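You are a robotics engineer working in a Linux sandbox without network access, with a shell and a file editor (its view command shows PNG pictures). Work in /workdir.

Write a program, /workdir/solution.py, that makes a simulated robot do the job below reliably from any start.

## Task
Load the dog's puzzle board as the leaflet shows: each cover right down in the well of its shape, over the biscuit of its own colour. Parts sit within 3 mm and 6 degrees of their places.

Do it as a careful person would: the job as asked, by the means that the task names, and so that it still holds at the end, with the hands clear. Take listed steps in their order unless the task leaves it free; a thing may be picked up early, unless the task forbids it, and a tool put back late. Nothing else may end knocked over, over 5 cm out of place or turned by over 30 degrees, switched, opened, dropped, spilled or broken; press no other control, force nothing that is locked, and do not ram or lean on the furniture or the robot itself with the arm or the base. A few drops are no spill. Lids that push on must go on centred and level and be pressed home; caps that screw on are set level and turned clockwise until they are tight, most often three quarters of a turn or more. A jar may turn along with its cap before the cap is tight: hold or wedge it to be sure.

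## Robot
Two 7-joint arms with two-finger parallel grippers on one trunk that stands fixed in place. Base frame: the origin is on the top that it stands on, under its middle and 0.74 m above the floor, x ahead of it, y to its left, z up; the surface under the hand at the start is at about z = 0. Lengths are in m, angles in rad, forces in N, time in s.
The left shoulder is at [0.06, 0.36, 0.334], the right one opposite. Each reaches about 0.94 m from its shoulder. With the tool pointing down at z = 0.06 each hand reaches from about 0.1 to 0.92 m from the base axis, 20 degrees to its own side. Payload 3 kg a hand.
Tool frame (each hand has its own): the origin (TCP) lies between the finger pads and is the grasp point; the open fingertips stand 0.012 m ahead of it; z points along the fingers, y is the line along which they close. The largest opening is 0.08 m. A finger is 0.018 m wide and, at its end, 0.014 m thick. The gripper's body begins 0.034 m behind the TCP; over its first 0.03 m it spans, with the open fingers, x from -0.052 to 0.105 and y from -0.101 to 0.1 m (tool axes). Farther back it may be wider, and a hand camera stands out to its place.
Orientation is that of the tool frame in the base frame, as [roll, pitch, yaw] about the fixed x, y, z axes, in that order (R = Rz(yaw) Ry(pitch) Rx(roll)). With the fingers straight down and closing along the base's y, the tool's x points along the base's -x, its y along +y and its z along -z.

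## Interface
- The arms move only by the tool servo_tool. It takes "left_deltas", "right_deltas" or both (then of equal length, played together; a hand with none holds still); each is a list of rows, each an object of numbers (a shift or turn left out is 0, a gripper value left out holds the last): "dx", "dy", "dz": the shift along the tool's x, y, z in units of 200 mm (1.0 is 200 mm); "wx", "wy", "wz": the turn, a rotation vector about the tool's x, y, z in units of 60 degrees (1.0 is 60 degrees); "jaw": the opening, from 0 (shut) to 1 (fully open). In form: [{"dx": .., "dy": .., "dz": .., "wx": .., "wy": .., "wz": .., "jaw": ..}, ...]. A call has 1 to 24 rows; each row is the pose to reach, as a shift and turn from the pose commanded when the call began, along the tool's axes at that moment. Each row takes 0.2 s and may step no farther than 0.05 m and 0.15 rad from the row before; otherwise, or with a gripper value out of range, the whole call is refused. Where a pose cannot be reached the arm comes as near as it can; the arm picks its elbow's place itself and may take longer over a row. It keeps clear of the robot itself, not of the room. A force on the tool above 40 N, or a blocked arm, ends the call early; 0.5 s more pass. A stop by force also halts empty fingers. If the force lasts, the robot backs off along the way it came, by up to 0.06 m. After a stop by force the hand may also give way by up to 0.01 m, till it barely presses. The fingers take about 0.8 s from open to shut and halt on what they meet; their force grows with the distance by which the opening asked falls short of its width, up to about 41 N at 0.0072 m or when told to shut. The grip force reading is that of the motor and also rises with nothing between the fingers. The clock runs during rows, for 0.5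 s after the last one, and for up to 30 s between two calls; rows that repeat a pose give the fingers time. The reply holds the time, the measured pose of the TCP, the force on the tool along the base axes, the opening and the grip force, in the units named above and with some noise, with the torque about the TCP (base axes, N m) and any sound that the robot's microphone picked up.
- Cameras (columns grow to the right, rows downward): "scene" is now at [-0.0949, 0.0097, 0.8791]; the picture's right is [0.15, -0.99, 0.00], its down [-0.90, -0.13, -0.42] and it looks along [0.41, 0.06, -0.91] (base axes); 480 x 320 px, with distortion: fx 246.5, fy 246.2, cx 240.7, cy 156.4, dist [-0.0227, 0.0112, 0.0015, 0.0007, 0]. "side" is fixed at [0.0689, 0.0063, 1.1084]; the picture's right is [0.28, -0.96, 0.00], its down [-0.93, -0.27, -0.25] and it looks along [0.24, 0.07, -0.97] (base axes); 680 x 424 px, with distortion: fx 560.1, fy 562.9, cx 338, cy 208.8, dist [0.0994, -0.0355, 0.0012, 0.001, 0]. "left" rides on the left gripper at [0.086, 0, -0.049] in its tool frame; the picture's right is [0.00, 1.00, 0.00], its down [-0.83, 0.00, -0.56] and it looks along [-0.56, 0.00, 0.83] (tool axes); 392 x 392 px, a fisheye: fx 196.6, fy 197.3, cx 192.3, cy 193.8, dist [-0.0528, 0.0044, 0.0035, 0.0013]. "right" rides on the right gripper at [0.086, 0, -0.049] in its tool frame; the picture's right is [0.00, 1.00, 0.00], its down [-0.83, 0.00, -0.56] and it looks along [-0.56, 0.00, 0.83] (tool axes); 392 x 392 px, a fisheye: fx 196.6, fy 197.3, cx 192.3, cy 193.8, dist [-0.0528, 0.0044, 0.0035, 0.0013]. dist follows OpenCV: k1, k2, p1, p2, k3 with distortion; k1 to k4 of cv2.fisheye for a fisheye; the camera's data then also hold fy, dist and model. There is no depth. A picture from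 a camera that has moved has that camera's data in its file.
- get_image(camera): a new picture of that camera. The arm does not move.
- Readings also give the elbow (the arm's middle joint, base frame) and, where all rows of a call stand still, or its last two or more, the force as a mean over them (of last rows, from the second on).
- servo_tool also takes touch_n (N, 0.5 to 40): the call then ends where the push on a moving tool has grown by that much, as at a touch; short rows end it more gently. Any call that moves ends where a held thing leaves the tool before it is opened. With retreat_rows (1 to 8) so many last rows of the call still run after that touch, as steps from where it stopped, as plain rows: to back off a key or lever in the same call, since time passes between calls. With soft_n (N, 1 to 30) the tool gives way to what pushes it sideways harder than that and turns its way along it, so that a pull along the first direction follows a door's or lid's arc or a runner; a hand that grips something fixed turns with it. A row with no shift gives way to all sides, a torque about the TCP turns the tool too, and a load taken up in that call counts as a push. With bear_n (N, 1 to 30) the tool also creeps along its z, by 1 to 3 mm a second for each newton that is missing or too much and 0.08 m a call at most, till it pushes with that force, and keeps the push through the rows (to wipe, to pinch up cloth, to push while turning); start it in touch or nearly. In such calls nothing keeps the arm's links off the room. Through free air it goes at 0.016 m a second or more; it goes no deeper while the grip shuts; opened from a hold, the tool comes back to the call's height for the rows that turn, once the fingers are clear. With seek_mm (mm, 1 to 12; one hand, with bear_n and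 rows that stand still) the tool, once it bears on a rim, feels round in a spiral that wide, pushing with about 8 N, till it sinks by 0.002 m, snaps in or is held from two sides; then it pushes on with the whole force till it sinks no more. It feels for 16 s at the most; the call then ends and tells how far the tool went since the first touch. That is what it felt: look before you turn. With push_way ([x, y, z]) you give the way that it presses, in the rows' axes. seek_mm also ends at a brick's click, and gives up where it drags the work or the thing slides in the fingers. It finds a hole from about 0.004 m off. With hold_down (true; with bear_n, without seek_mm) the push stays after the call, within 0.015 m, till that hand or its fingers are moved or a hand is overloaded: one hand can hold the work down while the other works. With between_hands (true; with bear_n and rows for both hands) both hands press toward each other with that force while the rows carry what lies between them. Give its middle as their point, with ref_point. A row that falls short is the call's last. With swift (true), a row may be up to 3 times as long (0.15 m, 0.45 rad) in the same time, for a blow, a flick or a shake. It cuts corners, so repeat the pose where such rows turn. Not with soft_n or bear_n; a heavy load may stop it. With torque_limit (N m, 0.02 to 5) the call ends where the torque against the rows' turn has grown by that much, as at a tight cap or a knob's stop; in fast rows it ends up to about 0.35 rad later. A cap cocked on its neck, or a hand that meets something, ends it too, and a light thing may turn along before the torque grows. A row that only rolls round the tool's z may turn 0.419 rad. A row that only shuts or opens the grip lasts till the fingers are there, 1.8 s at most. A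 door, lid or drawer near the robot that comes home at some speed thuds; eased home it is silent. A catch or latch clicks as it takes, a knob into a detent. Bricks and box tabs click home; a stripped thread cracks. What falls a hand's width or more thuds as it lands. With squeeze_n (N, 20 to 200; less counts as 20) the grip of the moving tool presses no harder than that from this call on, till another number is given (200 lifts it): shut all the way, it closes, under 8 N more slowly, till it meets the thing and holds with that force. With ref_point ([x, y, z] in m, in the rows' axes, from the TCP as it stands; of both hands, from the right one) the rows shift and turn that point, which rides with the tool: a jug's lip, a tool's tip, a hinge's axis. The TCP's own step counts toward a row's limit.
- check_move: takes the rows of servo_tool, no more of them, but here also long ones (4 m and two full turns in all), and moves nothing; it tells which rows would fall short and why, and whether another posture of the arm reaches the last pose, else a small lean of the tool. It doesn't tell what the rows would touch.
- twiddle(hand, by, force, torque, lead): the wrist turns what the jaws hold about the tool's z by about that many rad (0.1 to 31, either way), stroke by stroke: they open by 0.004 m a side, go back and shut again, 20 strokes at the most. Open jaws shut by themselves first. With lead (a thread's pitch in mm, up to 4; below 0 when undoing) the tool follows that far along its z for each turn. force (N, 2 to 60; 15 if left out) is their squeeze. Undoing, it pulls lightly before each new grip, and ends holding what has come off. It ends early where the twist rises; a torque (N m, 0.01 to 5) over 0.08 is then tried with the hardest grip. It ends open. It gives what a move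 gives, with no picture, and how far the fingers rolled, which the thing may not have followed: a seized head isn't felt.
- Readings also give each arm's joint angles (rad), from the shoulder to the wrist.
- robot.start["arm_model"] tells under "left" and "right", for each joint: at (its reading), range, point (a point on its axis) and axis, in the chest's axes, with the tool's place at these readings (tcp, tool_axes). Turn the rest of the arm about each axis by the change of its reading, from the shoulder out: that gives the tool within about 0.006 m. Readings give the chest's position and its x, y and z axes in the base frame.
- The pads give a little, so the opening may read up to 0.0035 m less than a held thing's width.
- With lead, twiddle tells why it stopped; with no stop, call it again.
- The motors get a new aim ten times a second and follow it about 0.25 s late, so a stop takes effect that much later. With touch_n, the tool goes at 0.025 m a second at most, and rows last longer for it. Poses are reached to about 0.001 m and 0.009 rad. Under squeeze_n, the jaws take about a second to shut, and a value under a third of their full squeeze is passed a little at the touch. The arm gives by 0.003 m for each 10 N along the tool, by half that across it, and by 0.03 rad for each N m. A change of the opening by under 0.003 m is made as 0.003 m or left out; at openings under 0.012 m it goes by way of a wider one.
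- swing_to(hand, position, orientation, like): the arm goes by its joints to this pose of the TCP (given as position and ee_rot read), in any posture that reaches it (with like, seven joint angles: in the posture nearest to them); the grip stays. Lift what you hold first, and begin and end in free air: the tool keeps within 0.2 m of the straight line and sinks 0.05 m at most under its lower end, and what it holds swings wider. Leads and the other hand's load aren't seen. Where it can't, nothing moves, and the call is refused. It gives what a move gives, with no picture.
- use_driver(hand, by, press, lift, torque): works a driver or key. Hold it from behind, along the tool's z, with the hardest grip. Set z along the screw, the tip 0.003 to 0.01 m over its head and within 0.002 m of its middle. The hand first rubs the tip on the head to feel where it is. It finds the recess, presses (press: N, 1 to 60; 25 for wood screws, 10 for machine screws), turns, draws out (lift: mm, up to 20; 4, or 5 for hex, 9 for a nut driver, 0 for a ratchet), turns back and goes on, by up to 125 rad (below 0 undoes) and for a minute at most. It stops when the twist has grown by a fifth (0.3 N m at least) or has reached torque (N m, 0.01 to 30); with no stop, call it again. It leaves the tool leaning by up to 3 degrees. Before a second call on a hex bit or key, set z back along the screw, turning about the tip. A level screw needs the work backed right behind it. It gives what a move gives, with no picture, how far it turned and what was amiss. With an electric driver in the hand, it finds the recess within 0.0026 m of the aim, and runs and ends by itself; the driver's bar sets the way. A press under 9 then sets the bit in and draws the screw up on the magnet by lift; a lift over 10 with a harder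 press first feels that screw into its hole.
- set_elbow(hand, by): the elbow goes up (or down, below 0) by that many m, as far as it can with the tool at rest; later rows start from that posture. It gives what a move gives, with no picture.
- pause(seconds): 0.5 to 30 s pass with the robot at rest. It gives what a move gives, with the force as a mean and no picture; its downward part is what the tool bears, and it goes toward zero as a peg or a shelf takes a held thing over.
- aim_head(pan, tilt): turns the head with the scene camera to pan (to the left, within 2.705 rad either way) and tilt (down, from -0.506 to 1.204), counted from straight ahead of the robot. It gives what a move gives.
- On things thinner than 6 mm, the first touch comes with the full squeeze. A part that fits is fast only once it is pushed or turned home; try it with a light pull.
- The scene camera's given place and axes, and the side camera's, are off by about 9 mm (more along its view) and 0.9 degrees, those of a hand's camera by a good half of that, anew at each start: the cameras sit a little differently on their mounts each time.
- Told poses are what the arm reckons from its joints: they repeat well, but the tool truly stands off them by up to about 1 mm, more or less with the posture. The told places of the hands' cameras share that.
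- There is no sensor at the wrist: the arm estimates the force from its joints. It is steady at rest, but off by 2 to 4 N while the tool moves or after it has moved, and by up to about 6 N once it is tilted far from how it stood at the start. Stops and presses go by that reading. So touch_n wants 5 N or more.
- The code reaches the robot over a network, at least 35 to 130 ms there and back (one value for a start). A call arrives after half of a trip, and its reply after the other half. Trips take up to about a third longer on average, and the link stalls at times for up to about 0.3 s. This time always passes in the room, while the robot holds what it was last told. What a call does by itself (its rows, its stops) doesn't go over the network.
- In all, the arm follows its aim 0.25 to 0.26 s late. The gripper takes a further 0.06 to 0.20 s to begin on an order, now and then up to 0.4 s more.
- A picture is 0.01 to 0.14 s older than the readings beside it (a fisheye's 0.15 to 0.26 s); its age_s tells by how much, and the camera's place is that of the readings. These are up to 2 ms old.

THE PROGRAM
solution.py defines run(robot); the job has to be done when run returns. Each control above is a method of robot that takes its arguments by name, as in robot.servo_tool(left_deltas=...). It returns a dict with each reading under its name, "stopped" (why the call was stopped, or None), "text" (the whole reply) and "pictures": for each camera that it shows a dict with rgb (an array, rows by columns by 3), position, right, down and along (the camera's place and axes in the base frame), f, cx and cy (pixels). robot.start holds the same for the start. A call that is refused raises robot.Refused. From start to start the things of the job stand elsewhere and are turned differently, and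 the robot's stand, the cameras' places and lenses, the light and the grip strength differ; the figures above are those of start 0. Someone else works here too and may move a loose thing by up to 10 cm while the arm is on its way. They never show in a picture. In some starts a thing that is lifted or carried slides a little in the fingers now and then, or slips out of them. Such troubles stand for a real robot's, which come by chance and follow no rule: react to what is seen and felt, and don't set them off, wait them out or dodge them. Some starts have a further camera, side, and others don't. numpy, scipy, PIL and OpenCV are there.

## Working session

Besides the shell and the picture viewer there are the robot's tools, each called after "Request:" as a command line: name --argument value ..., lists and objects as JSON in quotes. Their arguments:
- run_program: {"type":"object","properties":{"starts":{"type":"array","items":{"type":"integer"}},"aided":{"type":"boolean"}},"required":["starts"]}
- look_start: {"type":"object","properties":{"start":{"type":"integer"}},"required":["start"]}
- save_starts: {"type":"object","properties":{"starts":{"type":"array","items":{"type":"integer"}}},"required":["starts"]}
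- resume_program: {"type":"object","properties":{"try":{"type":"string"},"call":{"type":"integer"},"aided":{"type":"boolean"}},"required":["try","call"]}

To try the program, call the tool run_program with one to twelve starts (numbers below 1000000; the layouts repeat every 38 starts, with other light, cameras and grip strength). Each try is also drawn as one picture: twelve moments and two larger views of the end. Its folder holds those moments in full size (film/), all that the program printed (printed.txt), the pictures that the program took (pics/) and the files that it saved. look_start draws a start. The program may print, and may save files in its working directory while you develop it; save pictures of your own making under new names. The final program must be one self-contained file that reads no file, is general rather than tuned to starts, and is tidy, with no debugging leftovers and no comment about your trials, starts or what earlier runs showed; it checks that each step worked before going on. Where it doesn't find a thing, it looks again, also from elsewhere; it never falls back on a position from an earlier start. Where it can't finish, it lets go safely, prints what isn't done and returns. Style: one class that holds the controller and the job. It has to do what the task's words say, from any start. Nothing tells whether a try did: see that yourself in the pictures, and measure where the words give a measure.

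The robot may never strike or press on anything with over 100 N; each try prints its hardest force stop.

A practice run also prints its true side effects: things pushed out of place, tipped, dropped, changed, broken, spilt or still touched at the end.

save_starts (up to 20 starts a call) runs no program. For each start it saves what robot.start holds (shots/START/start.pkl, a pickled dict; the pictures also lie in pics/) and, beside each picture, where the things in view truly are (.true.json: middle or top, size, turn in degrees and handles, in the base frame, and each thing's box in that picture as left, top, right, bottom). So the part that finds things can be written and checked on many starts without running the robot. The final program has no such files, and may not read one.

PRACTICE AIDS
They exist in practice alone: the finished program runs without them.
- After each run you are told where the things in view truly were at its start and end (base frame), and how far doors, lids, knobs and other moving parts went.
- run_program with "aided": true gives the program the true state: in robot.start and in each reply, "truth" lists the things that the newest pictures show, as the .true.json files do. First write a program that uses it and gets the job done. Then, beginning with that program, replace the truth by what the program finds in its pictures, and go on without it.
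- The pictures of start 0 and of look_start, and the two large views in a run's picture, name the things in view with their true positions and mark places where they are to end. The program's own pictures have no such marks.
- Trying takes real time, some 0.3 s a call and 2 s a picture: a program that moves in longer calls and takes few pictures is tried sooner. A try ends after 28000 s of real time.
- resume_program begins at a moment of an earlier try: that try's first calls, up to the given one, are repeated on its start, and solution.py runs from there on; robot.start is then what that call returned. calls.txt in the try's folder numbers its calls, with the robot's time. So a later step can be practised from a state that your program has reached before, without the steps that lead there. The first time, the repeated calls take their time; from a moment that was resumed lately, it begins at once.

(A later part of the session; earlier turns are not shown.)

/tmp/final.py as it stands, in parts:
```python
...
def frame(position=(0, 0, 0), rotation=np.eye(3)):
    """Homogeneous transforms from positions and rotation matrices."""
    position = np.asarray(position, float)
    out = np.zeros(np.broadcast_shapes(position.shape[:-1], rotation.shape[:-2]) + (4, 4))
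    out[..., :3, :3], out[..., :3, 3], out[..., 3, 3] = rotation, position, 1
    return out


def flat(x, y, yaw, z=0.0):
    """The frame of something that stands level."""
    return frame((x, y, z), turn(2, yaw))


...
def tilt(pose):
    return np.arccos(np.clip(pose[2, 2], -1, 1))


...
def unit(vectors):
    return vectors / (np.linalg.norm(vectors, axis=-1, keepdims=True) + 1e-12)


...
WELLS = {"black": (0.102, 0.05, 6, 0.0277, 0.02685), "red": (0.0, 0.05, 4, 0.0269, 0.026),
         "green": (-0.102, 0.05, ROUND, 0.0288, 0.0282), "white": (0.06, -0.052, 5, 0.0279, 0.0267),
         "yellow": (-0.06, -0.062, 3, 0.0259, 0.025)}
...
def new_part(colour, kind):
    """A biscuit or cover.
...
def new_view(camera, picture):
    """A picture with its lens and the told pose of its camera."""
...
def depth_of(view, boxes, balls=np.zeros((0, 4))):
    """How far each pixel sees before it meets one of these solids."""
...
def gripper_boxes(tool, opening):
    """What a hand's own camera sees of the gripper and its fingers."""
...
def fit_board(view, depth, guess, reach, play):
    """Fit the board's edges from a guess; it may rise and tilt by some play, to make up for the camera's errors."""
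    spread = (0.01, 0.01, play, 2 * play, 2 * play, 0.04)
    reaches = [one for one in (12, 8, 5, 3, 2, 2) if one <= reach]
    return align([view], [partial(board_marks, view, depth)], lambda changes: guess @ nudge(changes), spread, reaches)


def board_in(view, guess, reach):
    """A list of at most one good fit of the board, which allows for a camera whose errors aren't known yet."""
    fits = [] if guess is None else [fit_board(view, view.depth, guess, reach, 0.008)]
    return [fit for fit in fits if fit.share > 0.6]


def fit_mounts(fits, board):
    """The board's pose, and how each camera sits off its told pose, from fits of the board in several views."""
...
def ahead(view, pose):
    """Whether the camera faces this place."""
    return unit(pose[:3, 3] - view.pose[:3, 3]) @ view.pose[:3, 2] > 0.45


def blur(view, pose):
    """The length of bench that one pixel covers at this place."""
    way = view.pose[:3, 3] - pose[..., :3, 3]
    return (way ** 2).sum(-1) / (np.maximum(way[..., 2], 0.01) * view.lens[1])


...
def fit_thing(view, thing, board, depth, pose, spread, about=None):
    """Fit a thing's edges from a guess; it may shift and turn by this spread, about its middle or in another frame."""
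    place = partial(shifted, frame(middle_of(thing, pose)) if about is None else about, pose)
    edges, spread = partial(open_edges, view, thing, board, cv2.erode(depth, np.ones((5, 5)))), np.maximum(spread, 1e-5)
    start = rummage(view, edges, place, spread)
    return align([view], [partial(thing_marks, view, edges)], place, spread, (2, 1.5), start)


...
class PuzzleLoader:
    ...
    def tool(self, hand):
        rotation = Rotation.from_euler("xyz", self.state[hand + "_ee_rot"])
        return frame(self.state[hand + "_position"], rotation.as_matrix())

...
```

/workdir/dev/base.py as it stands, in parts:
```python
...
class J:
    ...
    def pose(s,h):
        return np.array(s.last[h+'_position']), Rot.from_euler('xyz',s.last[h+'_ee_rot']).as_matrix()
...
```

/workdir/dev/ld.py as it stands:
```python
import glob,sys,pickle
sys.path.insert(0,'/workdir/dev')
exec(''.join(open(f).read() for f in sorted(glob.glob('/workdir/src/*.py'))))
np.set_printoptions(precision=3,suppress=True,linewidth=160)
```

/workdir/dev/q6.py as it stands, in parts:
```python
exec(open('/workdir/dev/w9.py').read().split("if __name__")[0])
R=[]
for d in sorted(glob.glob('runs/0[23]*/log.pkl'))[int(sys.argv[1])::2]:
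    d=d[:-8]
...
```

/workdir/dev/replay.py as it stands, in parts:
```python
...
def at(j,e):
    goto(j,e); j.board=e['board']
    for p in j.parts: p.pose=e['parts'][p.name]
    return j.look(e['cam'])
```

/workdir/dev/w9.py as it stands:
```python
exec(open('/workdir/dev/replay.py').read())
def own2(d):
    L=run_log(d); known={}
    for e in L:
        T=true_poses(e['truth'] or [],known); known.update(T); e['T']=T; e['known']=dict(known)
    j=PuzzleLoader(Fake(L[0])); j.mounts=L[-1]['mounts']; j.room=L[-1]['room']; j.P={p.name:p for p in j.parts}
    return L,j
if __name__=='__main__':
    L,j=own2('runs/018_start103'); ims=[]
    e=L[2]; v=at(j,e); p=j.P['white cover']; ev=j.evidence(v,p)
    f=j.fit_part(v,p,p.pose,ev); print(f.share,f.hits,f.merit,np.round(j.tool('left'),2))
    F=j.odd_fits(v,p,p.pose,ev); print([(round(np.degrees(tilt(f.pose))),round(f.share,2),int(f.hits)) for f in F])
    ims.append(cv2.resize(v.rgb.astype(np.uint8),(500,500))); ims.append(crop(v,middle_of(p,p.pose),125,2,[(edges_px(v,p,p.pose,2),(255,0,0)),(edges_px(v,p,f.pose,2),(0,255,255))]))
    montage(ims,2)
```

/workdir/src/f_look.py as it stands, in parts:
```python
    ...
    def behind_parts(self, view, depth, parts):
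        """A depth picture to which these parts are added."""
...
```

Request:
run_program --starts '[152,153,154,155,156,157,158,159,161,163,164,165]'

```text
start 152: the program ran to its end; ended at 500 s after 394 calls; force stops 0; side effects: none; picture: runs/042_start152/film.png
truly, at the start (base frame, m): puzzle board middle [0.37, 0.045, 0.013], turned -91.0 degrees; bone biscuit middle [0.234, -0.22, 0.008], turned 64.0 degrees; round cover middle [0.353, 0.289, 0.028], turned 146.0 degrees; bone biscuit middle [0.255, 0.26, 0.008], turned 162.0 degrees; square cover middle [0.405, -0.177, 0.028], turned -111.0 degrees; bone biscuit middle [0.181, -0.384, 0.008], turned 25.0 degrees; six-sided cover middle [0.399, 0.394, 0.028], turned -67.0 degrees; bone biscuit middle [0.278, -0.166, 0.008], turned 104.0 degrees; three-sided cover middle [0.405, -0.317, 0.028], turned 139.0 degrees; bone biscuit middle [0.245, 0.406, 0.008], turned 69.0 degrees; five-sided cover middle [0.369, 0.506, 0.028], turned 59.0 degrees; leaflet middle [0.628, 0.079, 0.133], turned -83.0 degrees; dog toys carton middle [0.615, 0.5, 0.045], turned -93.0 degrees; dog leads carton middle [0.62, -0.39, 0.045], turned -88.0 degrees
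truly, at the end (base frame, m): puzzle board middle [0.369, 0.045, 0.013], turned -91.0 degrees; bone biscuit middle [0.419, 0.147, 0.016], turned 88.0 degrees; round cover middle [0.42, 0.148, 0.044], turned 111.0 degrees; bone biscuit middle [0.419, 0.044, 0.016], turned 89.0 degrees; square cover middle [0.419, 0.045, 0.044], turned 179.0 degrees; bone biscuit middle [0.418, -0.056, 0.016], turned 88.0 degrees; six-sided cover middle [0.418, -0.057, 0.044], turned 150.0 degrees; bone biscuit middle [0.308, 0.106, 0.016], turned 89.0 degrees; three-sided cover middle [0.301, 0.095, 0.044], turned 149.0 degrees; bone biscuit middle [0.316, -0.015, 0.016], turned 89.0 degrees; five-sided cover middle [0.32, -0.015, 0.044], turned -91.0 degrees
Trouble: it found no way there; nothing moved
Trouble: the red biscuit slipped out of the fingers
The board is loaded.

start 153: the program ran to its end; ended at 480 s after 356 calls; force stops 0; side effects: none; picture: runs/042_start153/film.png
truly, at the start (base frame, m): puzzle board middle [0.37, -0.005, 0.013], turned -91.0 degrees; bone biscuit middle [0.353, -0.34, 0.008], turned 86.0 degrees; round cover middle [0.393, 0.222, 0.028], turned -81.0 degrees; bone biscuit middle [0.326, 0.236, 0.008], turned -128.0 degrees; square cover middle [0.317, -0.229, 0.028], turned 16.0 degrees; bone biscuit middle [0.273, -0.309, 0.008], turned -94.0 degrees; six-sided cover middle [0.416, 0.314, 0.028], turned -57.0 degrees; bone biscuit middle [0.193, -0.14, 0.008], turned 37.0 degrees; three-sided cover middle [0.441, -0.374, 0.028], turned 118.0 degrees; bone biscuit middle [0.239, 0.246, 0.008], turned -161.0 degrees; five-sided cover middle [0.299, 0.407, 0.028], turned -80.0 degrees; leaflet middle [0.608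, 0.022, 0.133], turned -87.0 degrees; dog toys carton middle [0.615, 0.45, 0.045], turned -93.0 degrees; dog leads carton middle [0.62, -0.44, 0.045], turned -88.0 degrees
truly, at the end (base frame, m): puzzle board middle [0.369, -0.005, 0.013], turned -91.0 degrees; bone biscuit middle [0.422, 0.098, 0.016], turned 88.0 degrees; round cover middle [0.421, 0.097, 0.044], turned -113.0 degrees; bone biscuit middle [0.42, -0.006, 0.016], turned -91.0 degrees; square cover middle [0.419, -0.006, 0.044], turned -91.0 degrees; bone biscuit middle [0.417, -0.105, 0.016], turned 88.0 degrees; six-sided cover middle [0.417, -0.108, 0.044], turned -151.0 degrees; bone biscuit middle [0.309, 0.058, 0.016], turned 89.0 degrees; three-sided cover middle [0.302, 0.046, 0.044], turned 148.0 degrees; bone biscuit middle [0.316, -0.063, 0.016], turned 88.0 degrees; five-sided cover middle [0.318, -0.066, 0.044], turned -163.0 degrees
Trouble: the red biscuit slipped out of the fingers
Trouble: the red cover slipped out of the fingers
The board is loaded.

start 154: the program ran to its end; ended at 457 s after 353 calls; force stops 0; side effects: none; picture: runs/042_start154/film.png
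truly, at the start (base frame, m): puzzle board middle [0.369, -0.04, 0.013], turned -91.0 degrees; bone biscuit middle [0.292, -0.256, 0.008], turned -149.0 degrees; round cover middle [0.385, 0.241, 0.028], turned 81.0 degrees; bone biscuit middle [0.31, 0.173, 0.008], turned 132.0 degrees; square cover middle [0.395, -0.31, 0.028], turned -135.0 degrees; bone biscuit middle [0.288, -0.517, 0.008], turned 83.0 degrees; six-sided cover middle [0.275, 0.34, 0.028], turned -82.0 degrees; bone biscuit middle [0.135, -0.196, 0.008], turned -36.0 degrees; three-sided cover middle [0.371, -0.432, 0.028], turned 8.0 degrees; bone biscuit middle [0.151, 0.144, 0.008], turned -102.0 degrees; five-sided cover middle [0.317, 0.453, 0.028], turned 174.0 degrees; dog toys carton middle [0.565, 0.4, 0.045], turned -93.0 degrees; leaflet middle [0.605, -0.016, 0.133], turned -90.0 degrees; dog leads carton middle [0.57, -0.49, 0.045], turned -88.0 degrees
truly, at the end (base frame, m): puzzle board middle [0.368, -0.04, 0.013], turned -91.0 degrees; bone biscuit middle [0.42, 0.062, 0.016], turned -91.0 degrees; round cover middle [0.42, 0.062, 0.044], turned 45.0 degrees; bone biscuit middle [0.418, -0.041, 0.016], turned 89.0 degrees; square cover middle [0.419, -0.042, 0.044], turned -91.0 degrees; bone biscuit middle [0.416, -0.143, 0.016], turned -91.0 degrees; six-sided cover middle [0.417, -0.143, 0.044], turned -91.0 degrees; bone biscuit middle [0.307, 0.022, 0.016], turned -91.0 degrees; three-sided cover middle [0.301, 0.033, 0.044], turned 29.0 degrees; bone biscuit middle [0.315, -0.1, 0.016], turned -91.0 degrees; five-sided cover middle [0.313, -0.098, 0.044], turned 53.0 degrees
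The board is loaded.

start 155: the program ran to its end; ended at 446 s after 325 calls; force stops 0; side effects: none; picture: runs/042_start155/film.png
truly, at the start (base frame, m): puzzle board middle [0.368, 0.025, 0.013], turned -177.0 degrees; bone biscuit middle [0.248, -0.198, 0.008], turned -57.0 degrees; round cover middle [0.486, 0.246, 0.028], turned -3.0 degrees; bone biscuit middle [0.416, 0.254, 0.008], turned 137.0 degrees; square cover middle [0.435, -0.16, 0.028], turned 88.0 degrees; bone biscuit middle [0.353, -0.393, 0.008], turned 67.0 degrees; six-sided cover middle [0.485, 0.34, 0.028], turned -55.0 degrees; bone biscuit middle [0.347, -0.261, 0.008], turned 56.0 degrees; three-sided cover middle [0.457, -0.381, 0.028], turned -94.0 degrees; bone biscuit middle [0.273, 0.248, 0.008], turned -47.0 degrees; five-sided cover middle [0.359, 0.401, 0.028], turned 26.0 degrees; dog toys carton middle [0.665, 0.45, 0.045], turned -93.0 degrees; leaflet middle [0.686, -0.02, 0.133], turned -86.0 degrees; dog leads carton middle [0.67, -0.44, 0.045], turned -88.0 degrees
truly, at the end (base frame, m): puzzle board middle [0.368, 0.026, 0.013], turned -177.0 degrees; bone biscuit middle [0.471, -0.019, 0.016], turned 2.0 degrees; round cover middle [0.472, -0.019, 0.044], turned -62.0 degrees; bone biscuit middle [0.37, -0.024, 0.016], turned 2.0 degrees; square cover middle [0.37, -0.024, 0.044], turned 93.0 degrees; bone biscuit middle [0.267, -0.029, 0.016], turned -177.0 degrees; six-sided cover middle [0.268, -0.029, 0.044], turned -118.0 degrees; bone biscuit middle [0.424, 0.091, 0.016], turned -177.0 degrees; three-sided cover middle [0.435, 0.097, 0.044], turned -58.0 degrees; bone biscuit middle [0.306, 0.075, 0.016], turned 2.0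 degrees; five-sided cover middle [0.308, 0.077, 0.044], turned -34.0 degrees
The board is loaded.

start 156: the program ran to its end; ended at 489 s after 373 calls; force stops 0; side effects: none; picture: runs/042_start156/film.png
truly, at the start (base frame, m): puzzle board middle [0.3, 0.038, 0.013], turned 174.0 degrees; bone biscuit middle [0.164, -0.239, 0.008], turned 113.0 degrees; round cover middle [0.333, 0.241, 0.028], turned 108.0 degrees; bone biscuit middle [0.142, 0.223, 0.008], turned -20.0 degrees; square cover middle [0.377, -0.268, 0.028], turned -131.0 degrees; bone biscuit middle [0.226, -0.234, 0.008], turned -149.0 degrees; six-sided cover middle [0.431, 0.289, 0.028], turned -88.0 degrees; bone biscuit middle [0.232, -0.135, 0.008], turned -102.0 degrees; three-sided cover middle [0.303, -0.39, 0.028], turned 72.0 degrees; bone biscuit middle [0.306, 0.302, 0.008], turned -2.0 degrees; five-sided cover middle [0.336, 0.445, 0.028], turned -14.0 degrees; leaflet middle [0.608, -0.022, 0.133], turned -95.0 degrees; dog toys carton middle [0.615, 0.45, 0.045], turned -93.0 degrees; dog leads carton middle [0.62, -0.44, 0.045], turned -88.0 degrees
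truly, at the end (base frame, m): puzzle board middle [0.3, 0.038, 0.013], turned 174.0 degrees; bone biscuit middle [0.395, -0.023, 0.016], turned 174.0 degrees; round cover middle [0.395, -0.022, 0.044], turned 107.0 degrees; bone biscuit middle [0.294, -0.011, 0.016], turned -6.0 degrees; square cover middle [0.294, -0.011, 0.044], turned -96.0 degrees; bone biscuit middle [0.191, -0.001, 0.016], turned -6.0 degrees; six-sided cover middle [0.193, 0.0, 0.044], turned 114.0 degrees; bone biscuit middle [0.365, 0.094, 0.016], turned -6.0 degrees; three-sided cover middle [0.365, 0.08, 0.044], turned 174.0 degrees; bone biscuit middle [0.246, 0.097, 0.016], turned -6.0 degrees; five-sided cover middle [0.249, 0.098, 0.044], turned -42.0 degrees
The board is loaded.

start 157: the program ran to its end; ended at 450 s after 355 calls; force stops 0; side effects: none; picture: runs/042_start157/film.png
truly, at the start (base frame, m): puzzle board middle [0.45, -0.093, 0.013], turned -87.0 degrees; bone biscuit middle [0.305, -0.441, 0.008], turned 6.0 degrees; round cover middle [0.417, 0.157, 0.028], turned -110.0 degrees; bone biscuit middle [0.306, 0.165, 0.008], turned 169.0 degrees; square cover middle [0.421, -0.348, 0.028], turned -6.0 degrees; bone biscuit middle [0.402, -0.444, 0.008], turned 79.0 degrees; six-sided cover middle [0.494, 0.25, 0.028], turned 124.0 degrees; bone biscuit middle [0.27, -0.343, 0.008], turned -151.0 degrees; three-sided cover middle [0.403, -0.563, 0.028], turned -146.0 degrees; bone biscuit middle [0.211, 0.151, 0.008], turned 30.0 degrees; five-sided cover middle [0.326, 0.338, 0.028], turned 142.0 degrees; leaflet middle [0.684, -0.102, 0.133], turned -91.0 degrees; dog toys carton middle [0.665, 0.35, 0.045], turned -93.0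 degrees; dog leads carton middle [0.67, -0.54, 0.045], turned -88.0 degrees
truly, at the end (base frame, m): puzzle board middle [0.45, -0.093, 0.013], turned -87.0 degrees; bone biscuit middle [0.494, 0.011, 0.016], turned 92.0 degrees; round cover middle [0.493, 0.012, 0.044], turned 158.0 degrees; bone biscuit middle [0.5, -0.091, 0.016], turned 93.0 degrees; square cover middle [0.5, -0.09, 0.044], turned 4.0 degrees; bone biscuit middle [0.506, -0.193, 0.016], turned 94.0 degrees; six-sided cover middle [0.505, -0.191, 0.044], turned 33.0 degrees; bone biscuit middle [0.384, -0.036, 0.016], turned 93.0 degrees; three-sided cover middle [0.398, -0.036, 0.044], turned -87.0 degrees; bone biscuit middle [0.401, -0.156, 0.016], turned 93.0 degrees; five-sided cover middle [0.4, -0.155, 0.044], turned 57.0 degrees
The board is loaded.

start 158: the program ran to its end; ended at 377 s after 293 calls; force stops 0; side effects: none; picture: runs/042_start158/film.png
truly, at the start (base frame, m): puzzle board middle [0.385, -0.05, 0.013], turned -90.0 degrees; bone biscuit middle [0.258, -0.271, 0.008], turned -92.0 degrees; round cover middle [0.489, 0.169, 0.028], turned -44.0 degrees; bone biscuit middle [0.245, 0.144, 0.008], turned 10.0 degrees; square cover middle [0.414, -0.296, 0.028], turned -155.0 degrees; bone biscuit middle [0.31, -0.365, 0.008], turned -98.0 degrees; six-sided cover middle [0.36, 0.211, 0.028], turned -126.0 degrees; bone biscuit middle [0.155, -0.104, 0.008], turned 112.0 degrees; three-sided cover middle [0.409, -0.461, 0.028], turned -16.0 degrees; bone biscuit middle [0.254, 0.259, 0.008], turned 105.0 degrees; five-sided cover middle [0.346, 0.448, 0.028], turned 132.0 degrees; dog leads carton middle [0.62, -0.49, 0.045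], turned -88.0 degrees; leaflet middle [0.655, -0.029, 0.133], turned -89.0 degrees; dog toys carton middle [0.615, 0.4, 0.045], turned -93.0 degrees
truly, at the end (base frame, m): puzzle board middle [0.385, -0.05, 0.013], turned -90.0 degrees; bone biscuit middle [0.435, 0.052, 0.016], turned 91.0 degrees; round cover middle [0.435, 0.053, 0.044], turned -134.0 degrees; bone biscuit middle [0.435, -0.051, 0.016], turned 90.0 degrees; square cover middle [0.435, -0.05, 0.044], turned 90.0 degrees; bone biscuit middle [0.435, -0.151, 0.016], turned 89.0 degrees; six-sided cover middle [0.435, -0.152, 0.044], turned -150.0 degrees; bone biscuit middle [0.323, 0.011, 0.016], turned -89.0 degrees; three-sided cover middle [0.317, 0.02, 0.044], turned 30.0 degrees; bone biscuit middle [0.333, -0.111, 0.016], turned -90.0 degrees; five-sided cover middle [0.331, -0.109, 0.044], turned 54.0 degrees
The board is loaded.

start 159: the program ran to its end; ended at 554 s after 419 calls; force stops 0; side effects: none; picture: runs/042_start159/film.png
truly, at the start (base frame, m): puzzle board middle [0.405, 0.052, 0.013], turned -84.0 degrees; bone biscuit middle [0.358, -0.236, 0.008], turned 36.0 degrees; round cover middle [0.366, 0.275, 0.028], turned -86.0 degrees; bone biscuit middle [0.178, 0.194, 0.008], turned 131.0 degrees; square cover middle [0.449, -0.186, 0.028], turned -102.0 degrees; bone biscuit middle [0.234, -0.179, 0.008], turned 165.0 degrees; six-sided cover middle [0.426, 0.378, 0.028], turned -76.0 degrees; bone biscuit middle [0.337, -0.16, 0.008], turned 100.0 degrees; three-sided cover middle [0.441, -0.339, 0.028], turned 49.0 degrees; bone biscuit middle [0.3, 0.421, 0.008], turned 66.0 degrees; five-sided cover middle [0.442,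 0.501, 0.028], turned 127.0 degrees; dog toys carton middle [0.615, 0.5, 0.045], turned -93.0 degrees; leaflet middle [0.665, 0.032, 0.133], turned -91.0 degrees; dog leads carton middle [0.62, -0.39, 0.045], turned -88.0 degrees
truly, at the end (base frame, m): puzzle board middle [0.404, 0.052, 0.013], turned -84.0 degrees; bone biscuit middle [0.442, 0.161, 0.016], turned 96.0 degrees; round cover middle [0.442, 0.16, 0.044], turned -109.0 degrees; bone biscuit middle [0.454, 0.057, 0.016], turned 97.0 degrees; square cover middle [0.454, 0.058, 0.044], turned -174.0 degrees; bone biscuit middle [0.465, -0.043, 0.016], turned 97.0 degrees; six-sided cover middle [0.465, -0.043, 0.044], turned 156.0 degrees; bone biscuit middle [0.336, 0.105, 0.016], turned 97.0 degrees; three-sided cover middle [0.349, 0.107, 0.044], turned -84.0 degrees; bone biscuit middle [0.36, -0.013, 0.016], turned -83.0 degrees; five-sided cover middle [0.359, -0.011, 0.044], turned -11.0 degrees
Trouble: the black biscuit slipped out of the fingers
Trouble: the yellow cover slipped out of the fingers
The board is loaded.

start 161: the program ran to its end; ended at 438 s after 331 calls; force stops 0; side effects: none; picture: runs/042_start161/film.png
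truly, at the start (base frame, m): puzzle board middle [0.435, -0.05, 0.013], turned -90.0 degrees; bone biscuit middle [0.157, -0.215, 0.008], turned -45.0 degrees; round cover middle [0.45, 0.176, 0.028], turned 153.0 degrees; bone biscuit middle [0.283, 0.129, 0.008], turned -146.0 degrees; square cover middle [0.587, -0.276, 0.028], turned 79.0 degrees; bone biscuit middle [0.238, -0.359, 0.008], turned -130.0 degrees; six-sided cover middle [0.438, 0.276, 0.028], turned -72.0 degrees; bone biscuit middle [0.282, -0.213, 0.008], turned 99.0 degrees; three-sided cover middle [0.435, -0.376, 0.028], turned -3.0 degrees; bone biscuit middle [0.274, 0.184, 0.008], turned -176.0 degrees; five-sided cover middle [0.478, 0.383, 0.028], turned 133.0 degrees; leaflet middle [0.691, -0.005, 0.133], turned -84.0 degrees; dog toys carton middle [0.665, 0.4, 0.045], turned -93.0 degrees; dog leads carton middle [0.67, -0.49, 0.045], turned -88.0 degrees
truly, at the end (base frame, m): puzzle board middle [0.434, -0.05, 0.013], turned -90.0 degrees; bone biscuit middle [0.485, 0.052, 0.016], turned -91.0 degrees; round cover middle [0.485, 0.053, 0.044], turned 65.0 degrees; bone biscuit middle [0.485, -0.05, 0.016], turned -90.0 degrees; square cover middle [0.485, -0.05, 0.044], turned 0.0 degrees; bone biscuit middle [0.485, -0.151, 0.016], turned 89.0 degrees; six-sided cover middle [0.485, -0.153, 0.044], turned -150.0 degrees; bone biscuit middle [0.372, 0.01, 0.016], turned 90.0 degrees; three-sided cover middle [0.366, 0.02, 0.044], turned 30.0 degrees; bone biscuit middle [0.382, -0.111, 0.016], turned -90.0 degrees; five-sided cover middle [0.38, -0.109, 0.044], turned 54.0 degrees
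The board is loaded.

start 163: the program ran to its end; ended at 402 s after 310 calls; force stops 0; side effects: none; picture: runs/042_start163/film.png
truly, at the start (base frame, m): puzzle board middle [0.381, -0.095, 0.013], turned -175.0 degrees; bone biscuit middle [0.417, -0.364, 0.008], turned -45.0 degrees; round cover middle [0.445, 0.075, 0.028], turned -179.0 degrees; bone biscuit middle [0.261, 0.108, 0.008], turned -149.0 degrees; square cover middle [0.5, -0.28, 0.028], turned -80.0 degrees; bone biscuit middle [0.289, -0.318, 0.008], turned 92.0 degrees; six-sided cover middle [0.433, 0.186, 0.028], turned 16.0 degrees; bone biscuit middle [0.338, -0.29, 0.008], turned 101.0 degrees; three-sided cover middle [0.467, -0.467, 0.028], turned -97.0 degrees; bone biscuit middle [0.378, 0.065, 0.008], turned -105.0 degrees; five-sided cover middle [0.294, 0.288, 0.028], turned -111.0 degrees; leaflet middle [0.674, -0.059, 0.133], turned -88.0 degrees; dog toys carton middle [0.665, 0.35, 0.045], turned -93.0 degrees; dog leads carton middle [0.67, -0.54, 0.045], turned -88.0 degrees
truly, at the end (base frame, m): puzzle board middle [0.381, -0.094, 0.013], turned -175.0 degrees; bone biscuit middle [0.486, -0.136, 0.016], turned 4.0 degrees; round cover middle [0.486, -0.135, 0.044], turned 119.0 degrees; bone biscuit middle [0.384, -0.144, 0.016], turned -176.0 degrees; square cover middle [0.385, -0.144, 0.044], turned -175.0 degrees; bone biscuit middle [0.282, -0.153, 0.016], turned -175.0 degrees; six-sided cover middle [0.283, -0.153, 0.044], turned -55.0 degrees; bone biscuit middle [0.434, -0.028, 0.016], turned -175.0 degrees; three-sided cover middle [0.446, -0.02, 0.044], turned -56.0 degrees; bone biscuit middle [0.316, -0.047,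 0.016], turned -175.0 degrees; five-sided cover middle [0.32, -0.047, 0.044], turned -103.0 degrees
The board is loaded.

start 164: the program ran to its end; ended at 468 s after 361 calls; force stops 0; side effects: none; picture: runs/042_start164/film.png
truly, at the start (base frame, m): puzzle board middle [0.385, 0.0, 0.013], turned -90.0 degrees; bone biscuit middle [0.155, -0.231, 0.008], turned -125.0 degrees; round cover middle [0.508, 0.217, 0.028], turned -39.0 degrees; bone biscuit middle [0.256, 0.221, 0.008], turned -128.0 degrees; square cover middle [0.49, -0.222, 0.028], turned 5.0 degrees; bone biscuit middle [0.247, -0.36, 0.008], turned 124.0 degrees; six-sided cover middle [0.403, 0.232, 0.028], turned -81.0 degrees; bone biscuit middle [0.375, -0.209, 0.008], turned 132.0 degrees; three-sided cover middle [0.41, -0.433, 0.028], turned -120.0 degrees; bone biscuit middle [0.342, 0.321, 0.008], turned 170.0 degrees; five-sided cover middle [0.374, 0.443, 0.028], turned 92.0 degrees; leaflet middle [0.669, 0.0, 0.133], turned -90.0 degrees; dog toys carton middle [0.615, 0.45, 0.045], turned -93.0 degrees; dog leads carton middle [0.62, -0.44, 0.045], turned -88.0 degrees
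truly, at the end (base frame, m): puzzle board middle [0.384, 0.0, 0.013], turned -90.0 degrees; bone biscuit middle [0.434, 0.102, 0.016], turned -89.0 degrees; round cover middle [0.434, 0.102, 0.044], turned -124.0 degrees; bone biscuit middle [0.433, 0.0, 0.016], turned -89.0 degrees; square cover middle [0.434, 0.0, 0.044], turned -90.0 degrees; bone biscuit middle [0.434, -0.101, 0.016], turned 90.0 degrees; six-sided cover middle [0.435, -0.102, 0.044], turned -150.0 degrees; bone biscuit middle [0.322, 0.06, 0.016], turned 90.0 degrees; three-sided cover middle [0.334, 0.059, 0.044], turned -91.0 degrees; bone biscuit middle [0.331, -0.061, 0.016], turned 91.0 degrees; five-sided cover middle [0.333, -0.058, 0.044], turned -18.0 degrees
Trouble: the green biscuit slipped out of the fingers
Trouble: the white biscuit slipped out of the fingers
The board is loaded.

start 165: the program ran to its end; ended at 421 s after 331 calls; force stops 0; side effects: none; picture: runs/042_start165/film.png
truly, at the start (base frame, m): puzzle board middle [0.428, -0.015, 0.013], turned -84.0 degrees; bone biscuit middle [0.378, -0.231, 0.008], turned 108.0 degrees; round cover middle [0.416, 0.245, 0.028], turned 3.0 degrees; bone biscuit middle [0.229, 0.182, 0.008], turned 132.0 degrees; square cover middle [0.443, -0.267, 0.028], turned -113.0 degrees; bone biscuit middle [0.273, -0.281, 0.008], turned -84.0 degrees; six-sided cover middle [0.429, 0.353, 0.028], turned -76.0 degrees; bone biscuit middle [0.214, -0.095, 0.008], turned 137.0 degrees; three-sided cover middle [0.375, -0.379, 0.028], turned 117.0 degrees; bone biscuit middle [0.321, 0.32, 0.008], turned 86.0 degrees; five-sided cover middle [0.304, 0.429, 0.028], turned -37.0 degrees; leaflet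 middle [0.669, 0.0, 0.133], turned -90.0 degrees; dog toys carton middle [0.615, 0.45, 0.045], turned -93.0 degrees; dog leads carton middle [0.62, -0.44, 0.045], turned -88.0 degrees
truly, at the end (base frame, m): puzzle board middle [0.427, -0.015, 0.013], turned -84.0 degrees; bone biscuit middle [0.466, 0.092, 0.016], turned 97.0 degrees; round cover middle [0.466, 0.092, 0.044], turned -84.0 degrees; bone biscuit middle [0.477, -0.01, 0.016], turned 97.0 degrees; square cover middle [0.478, -0.009, 0.044], turned -174.0 degrees; bone biscuit middle [0.489, -0.11, 0.016], turned -84.0 degrees; six-sided cover middle [0.488, -0.112, 0.044], turned -143.0 degrees; bone biscuit middle [0.359, 0.036, 0.016], turned -84.0 degrees; three-sided cover middle [0.355, 0.025, 0.044], turned 157.0 degrees; bone biscuit middle [0.383, -0.081, 0.016], turned 97.0 degrees; five-sided cover middle [0.379, -0.08, 0.044], turned 60.0 degrees
Trouble: the green biscuit slipped out of the fingers
Trouble: the yellow cover slipped out of the fingers
The board is loaded.
```

```bash
cd /workdir && python dev/judge.py <<'E'
152 board 0.369 0.045 0.013 -91; b 0.419 0.147 0.016 88; round 0.42 0.148 0.044 111; b 0.419 0.044 0.016 89; square 0.419 0.045 0.044 179; b 0.418 -0.056 0.016 88; six 0.418 -0.057 0.044 150; b 0.308 0.106 0.016 89; three 0.301 0.095 0.044 149; b 0.316 -0.015 0.016 89; five 0.32 -0.015 0.044 -91
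153 board 0.369 -0.005 0.013 -91; b 0.422 0.098 0.016 88; round 0.421 0.097 0.044 -113; b 0.42 -0.006 0.016 -91; square 0.419 -0.006 0.044 -91; b 0.417 -0.105 0.016 88; six 0.417 -0.108 0.044 -151; b 0.309 0.058 0.016 89; three 0.302 0.046 0.044 148; b 0.316 -0.063 0.016 88; five 0.318 -0.066 0.044 -163
154 board 0.368 -0.04 0.013 -91; b 0.42 0.062 0.016 -91; round 0.42 0.062 0.044 45; b 0.418 -0.041 0.016 89; square 0.419 -0.042 0.044 -91; b 0.416 -0.143 0.016 -91; six 0.417 -0.143 0.044 -91; b 0.307 0.022 0.016 -91; three 0.301 0.033 0.044 29; b 0.315 -0.1 0.016 -91; five 0.313 -0.098 0.044 53
155 board 0.368 0.026 0.013 -177; b 0.471 -0.019 0.016 2; round 0.472 -0.019 0.044 -62; b 0.37 -0.024 0.016 2; square 0.37 -0.024 0.044 93; b 0.267 -0.029 0.016 -177; six 0.268 -0.029 0.044 -118; b 0.424 0.091 0.016 -177; three 0.435 0.097 0.044 -58; b 0.306 0.075 0.016 2; five 0.308 0.077 0.044 -34
156 board 0.3 0.038 0.013 174; b 0.395 -0.023 0.016 174; round 0.395 -0.022 0.044 107; b 0.294 -0.011 0.016 -6; square 0.294 -0.011 0.044 -96; b 0.191 -0.001 0.016 -6; six 0.193 0.0 0.044 114; b 0.365 0.094 0.016 -6; three 0.365 0.08 0.044 174; b 0.246 0.097 0.016 -6; five 0.249 0.098 0.044 -42
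157 board 0.45 -0.093 0.013 -87; b 0.494 0.011 0.016 92; round 0.493 0.012 0.044 158; b 0.5 -0.091 0.016 93; square 0.5 -0.09 0.044 4; b 0.506 -0.193 0.016 94; six 0.505 -0.191 0.044 33; b 0.384 -0.036 0.016 93; three 0.398 -0.036 0.044 -87; b 0.401 -0.156 0.016 93; five 0.4 -0.155 0.044 57
158 board 0.385 -0.05 0.013 -90; b 0.435 0.052 0.016 91; round 0.435 0.053 0.044 -134; b 0.435 -0.051 0.016 90; square 0.435 -0.05 0.044 90; b 0.435 -0.151 0.016 89; six 0.435 -0.152 0.044 -150; b 0.323 0.011 0.016 -89; three 0.317 0.02 0.044 30; b 0.333 -0.111 0.016 -90; five 0.331 -0.109 0.044 54
159 board 0.404 0.052 0.013 -84; b 0.442 0.161 0.016 96; round 0.442 0.16 0.044 -109; b 0.454 0.057 0.016 97; square 0.454 0.058 0.044 -174; b 0.465 -0.043 0.016 97; six 0.465 -0.043 0.044 156; b 0.336 0.105 0.016 97; three 0.349 0.107 0.044 -84; b 0.36 -0.013 0.016 -83; five 0.359 -0.011 0.044 -11
161 board 0.434 -0.05 0.013 -90; b 0.485 0.052 0.016 -91; round 0.485 0.053 0.044 65; b 0.485 -0.05 0.016 -90; square 0.485 -0.05 0.044 0; b 0.485 -0.151 0.016 89; six 0.485 -0.153 0.044 -150; b 0.372 0.01 0.016 90; three 0.366 0.02 0.044 30; b 0.382 -0.111 0.016 -90; five 0.38 -0.109 0.044 54
163 board 0.381 -0.094 0.013 -175; b 0.486 -0.136 0.016 4; round 0.486 -0.135 0.044 119; b 0.384 -0.144 0.016 -176; square 0.385 -0.144 0.044 -175; b 0.282 -0.153 0.016 -175; six 0.283 -0.153 0.044 -55; b 0.434 -0.028 0.016 -175; three 0.446 -0.02 0.044 -56; b 0.316 -0.047 0.016 -175; five 0.32 -0.047 0.044 -103
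164 board 0.384 0.0 0.013 -90; b 0.434 0.102 0.016 -89; round 0.434 0.102 0.044 -124; b 0.433 0.0 0.016 -89; square 0.434 0.0 0.044 -90; b 0.434 -0.101 0.016 90; six 0.435 -0.102 0.044 -150; b 0.322 0.06 0.016 90; three 0.334 0.059 0.044 -91; b 0.331 -0.061 0.016 91; five 0.333 -0.058 0.044 -18
165 board 0.427 -0.015 0.013 -84; b 0.466 0.092 0.016 97; round 0.466 0.092 0.044 -84; b 0.477 -0.01 0.016 97; square 0.478 -0.009 0.044 -174; b 0.489 -0.11 0.016 -84; six 0.488 -0.112 0.044 -143; b 0.359 0.036 0.016 -84; three 0.355 0.025 0.044 157; b 0.383 -0.081 0.016 97; five 0.379 -0.08 0.044 60
E
cmp solution.py dev/final_042.py && echo "solution.py is the tried file"; grep -n -E "open\(|pickle|truth|imwrite|\.load\(|import " solution.py; grep -n "#" solution.py | grep -v -- "-----" | cut -c1-150; grep -c "^class " solution.py
```

```text
152 10 parts; worst xy 2.0 mm (round c), turn 1 deg, z 0 mm
153 10 parts; worst xy 2.9 mm (six b), turn 1 deg, z 0 mm
154 10 parts; worst xy 1.5 mm (square c), turn 0 deg, z 0 mm
155 10 parts; worst xy 1.8 mm (six b), turn 1 deg, z 0 mm
156 10 parts; worst xy 2.3 mm (six b), turn 0 deg, z 0 mm
157 10 parts; worst xy 1.8 mm (five c), turn 1 deg, z 0 mm
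158 10 parts; worst xy 1.1 mm (five c), turn 1 deg, z 0 mm
159 10 parts; worst xy 2.6 mm (round b), turn 1 deg, z 0 mm
161 10 parts; worst xy 1.4 mm (round c), turn 1 deg, z 0 mm
163 10 parts; worst xy 1.8 mm (six b), turn 1 deg, z 0 mm
164 10 parts; worst xy 1.4 mm (five b), turn 1 deg, z 0 mm
165 10 parts; worst xy 2.2 mm (three b), turn 1 deg, z 0 mm
solution.py is the tried file
2:from contextlib import suppress
3:from functools import cache, partial
4:from itertools import islice, product
5:from types import SimpleNamespace
7:import cv2
8:import numpy as np
9:from scipy.ndimage import gaussian_filter, map_coordinates
10:from scipy.spatial import ConvexHull
11:from scipy.spatial.transform import Rotation
76:# The right arm is described; the left one is its mirror image.
81:# Each joint: the axis it turns about, and the way from it to the next joint.
85:# Balls that enclose the links: link, middle (from the link's far end) and radius, in mm.
162:# What the hands keep away from: the bench, the foot of each arm, the mast that bears the head, a parked arm.
239:# A cover from the foot up: the body's inset at each height, then the radii of the neck and the knob.
244:# A biscuit as it looks, with its edges rounded off: a quarter of its outline, and the heights of its faces.
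248:# In the leaflet's order: the well's place on the board, its sides, its inner radius and its cover's.
414:        # Fingers that hold a biscuit by its ends don't fit into a well, and stop on the board.
485:# How far each camera is likely to sit off its told pose: shift and turn.
736:# For each colour, how it is told from wood: weights of red over green, green over blue, brightness and 1.
1
```

```bash
cd /workdir && export OMP_NUM_THREADS=1 && cat > dev/q8.py <<'E'
exec(open('/workdir/dev/w9.py').read().split("if __name__")[0])
np.set_printoptions(precision=2,suppress=True)
R=[]
for d in sorted(glob.glob('runs/0[23]*/log.pkl')):
    d=d[:-8]
    if any(k in d for k in('025_','031_','032_')): continue
    try: L,j=own2(d)
    except Exception as e: continue
    if not L[-1]['truth']: continue
    for i,e in enumerate(L[:-2]):
        if e['held'] and 'biscuit' in e['held'][0] and 'sight' in e['tag'] and 'inspect' in L[i+1]['tag'] and not L[i+1]['held']:
            n=e['held'][0]; p=j.P[n]; a=L[i+1]; h=e['cam']
            if n not in a['T'] or abs(a['T'][n][2,3]-.008)>.002 or L[i+2]['parts'][n] is None: continue
            j.state=a['state']; tool=j.tool(h)
            if tool[2,2]>-.99: continue
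            seat=a['known']['puzzle board']@p.seat; X=tool[:3,:2]
            true=(a['T'][n]-seat)[:3,3]@X; est=(L[i+2]['parts'][n]-L[i+2]['board']@p.seat)[:3,3]@X
            berr=(a['board']@p.seat-seat)[:3,3]@X; perr_=(L[i+2]['parts'][n]-a['T'][n])[:3,3]@X
            inb=(np.linalg.inv(a['known']['puzzle board'])@a['T'][n]-p.seat)[:2,3]
            R.append((*1000*np.r_[true,est,berr,perr_,inb],list(WELLS).index(p.colour),h=='left'))
R=np.array(R); print(len(R))
for k,name in enumerate(('true','est','board est err','part est err','in board frame')): print(name,'mean',R[:,2*k:2*k+2].mean(0),'sd',R[:,2*k:2*k+2].std(0))
print('corr along',np.corrcoef(R[:,0],R[:,2])[0,1],'across',np.corrcoef(R[:,1],R[:,3])[0,1])
for c,n in enumerate(WELLS): S=R[R[:,10]==c]; print(n,len(S),'true tool',S[:,:2].mean(0),'est tool',S[:,2:4].mean(0),'board frame',S[:,8:10].mean(0),S[:,8:10].std(0))
print('true |e| pct',np.percentile(np.hypot(R[:,0],R[:,1]),[50,90,97,100]),'est',np.percentile(np.hypot(R[:,2],R[:,3]),[50,90,97,100]))
E
python dev/q8.py; python - <<'E'
import cv2,glob,numpy as np,os
fs=sorted(glob.glob('/workdir/runs/042_start153/pics/*.png'))[11:]
print(' '.join(os.path.basename(f)[:-4] for f in fs))
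ims=[]
for f in fs[:8]:
    im=cv2.resize(cv2.imread(f),(392,392)); cv2.putText(im,os.path.basename(f),(5,18),0,0.6,(0,255,255),2); ims.append(im)
cv2.imwrite('/workdir/v/q153.png',np.vstack([np.hstack(ims[:4]),np.hstack(ims[4:])]))
E
```

```text
144
true mean [0.53 0.03] sd [0.99 0.74]
est mean [ 0.27 -0.05] sd [0.89 0.52]
board est err mean [-0.08 -0.05] sd [0.68 0.77]
part est err mean [-0.36 -0.17] sd [0.67 0.61]
in board frame mean [-0.07  0.1 ] sd [1.13 0.73]
corr along 0.847350816040775 across 0.6966260628025932
black 30 true tool [ 0.64 -0.12] est tool [ 0.37 -0.01] board frame [-0.5   0.12] [0.77 0.73]
red 29 true tool [0.61 0.  ] est tool [ 0.34 -0.05] board frame [0.28 0.09] [0.84 0.88]
green 30 true tool [0.28 0.09] est tool [ 0.1  -0.05] board frame [-0.06  0.21] [0.82 0.61]
white 28 true tool [ 0.65 -0.07] est tool [ 0.43 -0.13] board frame [0.28 0.1 ] [0.99 0.68]
yellow 27 true tool [0.47 0.3 ] est tool [ 0.09 -0.01] board frame [-0.35 -0.03] [1.75 0.68]
true |e| pct [1.   1.78 2.43 6.09] est [0.66 1.42 1.83 6.09]
044_left 061_left 068_left 077_right 090_scene 096_right 109_right 114_right 128_right 135_right 143_left 156_left 160_left 176_left 182_left 190_right 204_right 211_right 218_left 230_left 237_left 241_left 257_left 264_left 268_left 279_scene 284_left 288_left 304_left 311_left 318_right 329_right 335_right 341_right 357_right 366_right 371_right 389_right 395_right 399_scene
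```

View /workdir/v/q153.png

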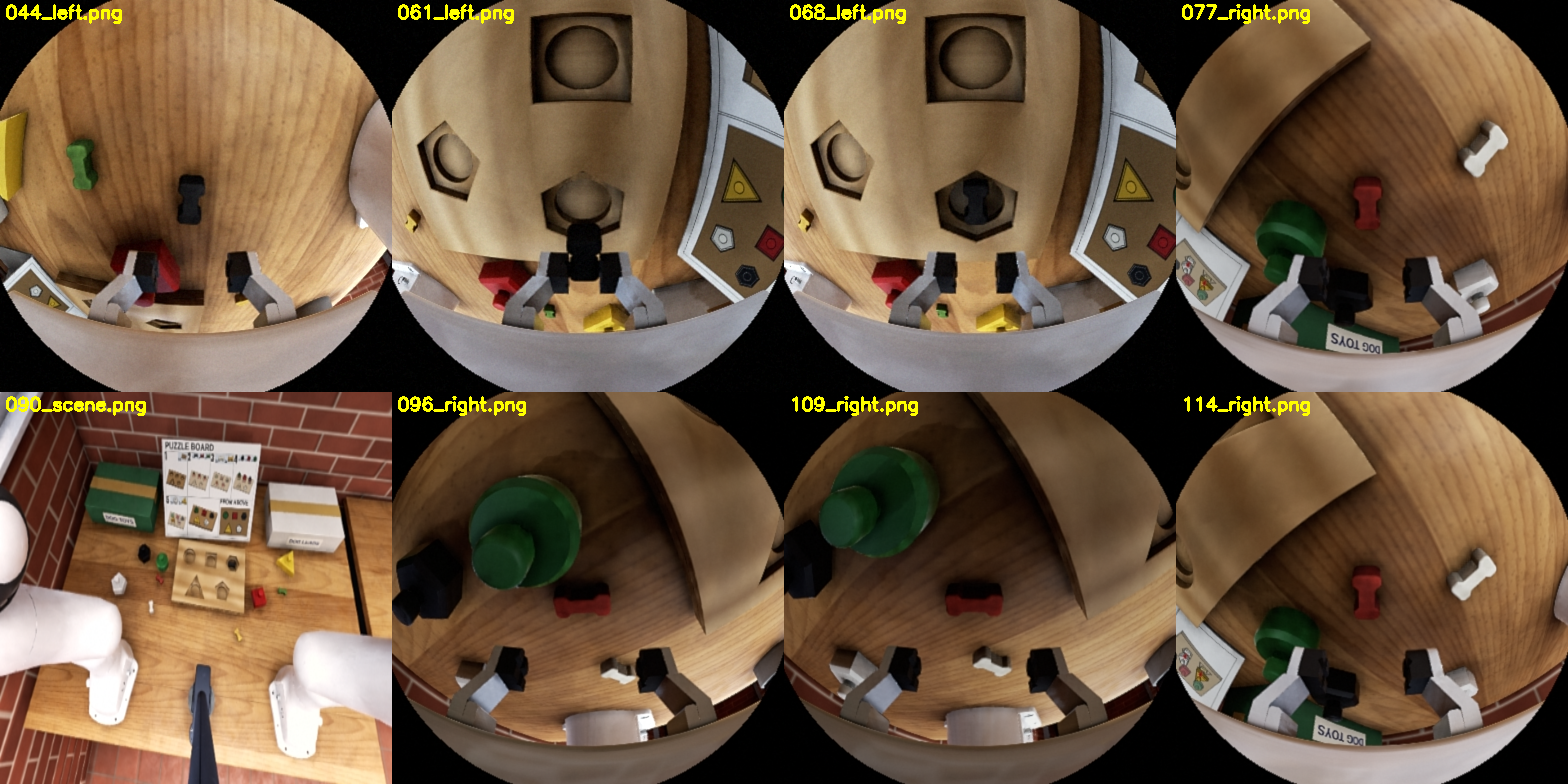

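```bash
cd /workdir && export OMP_NUM_THREADS=1 && cat > dev/q9.py <<'E'
"""Measure seated biscuits of a plain run from its saved pictures: python dev/q9.py RUN x y yaw"""
exec(open('/workdir/dev/ld.py').read())
import json,os
np.set_printoptions(precision=2,suppress=True)
d=sys.argv[1]; board=flat(float(sys.argv[2]),float(sys.argv[3]),np.radians(float(sys.argv[4]))); only=sys.argv[5]
L=pickle.load(open('runs/035_start141/log.pkl','rb')); e=L[1]; st=e['state']; h=e['cam']
T=frame(st[h+'_position'],Rotation.from_euler('xyz',st[h+'_ee_rot']).as_matrix())
K=np.linalg.inv(new_view(h,dict(e['pic'],rgb=np.zeros((4,4,3)))).told)@T
def load(f,mount=np.eye(4),opening=.08):
    pic=json.load(open(f[:-3]+'json')); pic['rgb']=cv2.imread(f)[...,::-1]; cam=f[:-4].split('_')[-1]
    v=new_view(cam,pic); v.pose=v.told@mount; v.depth=depth_of(v,gripper_boxes(v.told@K,opening)); return v
fs=[f for f in sorted(glob.glob(d+'/pics/*.png'))[4:] if 'scene' not in f]
fits=[x for f in fs[:6] for x in board_in(load(f),board,12)]
board,mounts=fit_mounts(fits,board); p=new_part(only,'biscuit'); out=[]
for f in fs[6:]:
    v=load(f,mounts[f[:-4].split('_')[-1]],.022); seat=board@p.seat
    if not ahead(v,seat) or blur(v,seat)>.0014: continue
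    b=fit_board(v,v.depth,board,5,1e-5)
    if b.share<.8: continue
    g=fit_thing(v,p,b.pose,v.depth,b.pose@p.seat,np.array([.003,.003,0,0,0,.08]))
    if g.share>.6 and g.hits>40:
        off=1000*(np.linalg.inv(b.pose@p.seat)@g.pose)[:2,3]; out.append(off); print(os.path.basename(f),'off mm',off,'share %.2f'%g.share,'camera from',(np.linalg.inv(seat)@v.pose)[:2,3])
print(only,'mean',np.mean(out,0),'-> %.1f mm'%np.linalg.norm(np.mean(out,0)))
E
python dev/q9.py runs/042_start153 0.37 -0.005 -91 black; python dev/q9.py runs/042_start159 0.405 0.052 -84 green
```

```text
068_left.png off mm [-1.9  -0.36] share 0.70 camera from [-0.09 -0.  ]
128_right.png off mm [-2.52 -0.6 ] share 0.75 camera from [-0.02 -0.  ]
135_right.png off mm [-2.34 -0.55] share 0.75 camera from [-0.02 -0.  ]
204_right.png off mm [-2.5   0.29] share 0.76 camera from [ 0.04 -0.11]
211_right.png off mm [-2.63  0.48] share 0.71 camera from [ 0.04 -0.1 ]
257_left.png off mm [-1.76  0.38] share 0.71 camera from [-0.09 -0.  ]
black mean [-2.28 -0.06] -> 2.3 mm
165_left.png off mm [-1.36  0.27] share 0.73 camera from [-0.09  0.01]
349_right.png off mm [-1.62  0.38] share 0.70 camera from [ 0.1  -0.08]
green mean [-1.49  0.32] -> 1.5 mm
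```

```bash
cd /workdir && export OMP_NUM_THREADS=1 && cat > dev/q10.py <<'E'
exec(open('/workdir/dev/w9.py').read().split("if __name__")[0])
FACES=[(.0014,.0149),(.0014,.0153),(.0018,.0153),(.0014,.0157),(.0022,.0155)]
M=[]
for BISCUIT_FACES in FACES: M.append({c:new_part(c,'biscuit') for c in WELLS})
R=[]
for d in sorted(glob.glob('runs/0[23]*/log.pkl'))[int(sys.argv[1])::2]:
    d=d[:-8]
    if any(k in d for k in('025_','031_','032_','027_','028_')): continue
    try: L,j=own2(d)
    except Exception as e: continue
    if not L[-1]['truth']: continue
    for i,e in enumerate(L[:-1]):
        n=e['focus']
        if 'inspect' not in e['tag'] or not n or 'biscuit' not in n or n not in e['T'] or e['T'][n+'/tilt']>1: continue
        P=L[i+1]['parts'][n]
        if P is None or tilt(P)>.01 or np.linalg.norm((P-e['T'][n])[:3,3])>.004: continue
        v=at(j,e); p=j.P[n]; X=j.tool(e['cam'])[:3,0]*(1,1,0); depth=j.behind_parts(v,v.depth,[o for o in j.parts if o is not p])
        row=[P[2,3]>.004,list(WELLS).index(p.colour)]
        for m in M:
            f=fit_thing(v,m[p.colour],j.board,depth,P,np.array([.003,.003,0,0,0,.08])); row+=[1000*(f.pose-e['T'][n])[:3,3]@unit(X),f.share]
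        R.append(row)
pickle.dump((FACES,R),open(f'/tmp/q10_{sys.argv[1]}.pkl','wb'))
E
python dev/q10.py 0 & python dev/q10.py 1; wait; python - <<'E'
import pickle,numpy as np
F,a=pickle.load(open('/tmp/q10_0.pkl','rb')); R=np.array(a+pickle.load(open('/tmp/q10_1.pkl','rb'))[1],float)
for k,f in enumerate(F):
    print(f,*[f"| {n} n={s.sum()} err {R[s,2+2*k].mean():+.2f} sd {R[s,2+2*k].std():.2f} share {R[s,3+2*k].mean():.3f}" for n,s in(('bench',R[:,0]==0),('seated',R[:,0]==1))],'| by colour',[round(float(R[R[:,1]==c,2+2*k].mean()),2) for c in range(5)])
E
```

```text
Shell command timed out.
Tool interaction exceeded 880.0 seconds.
```

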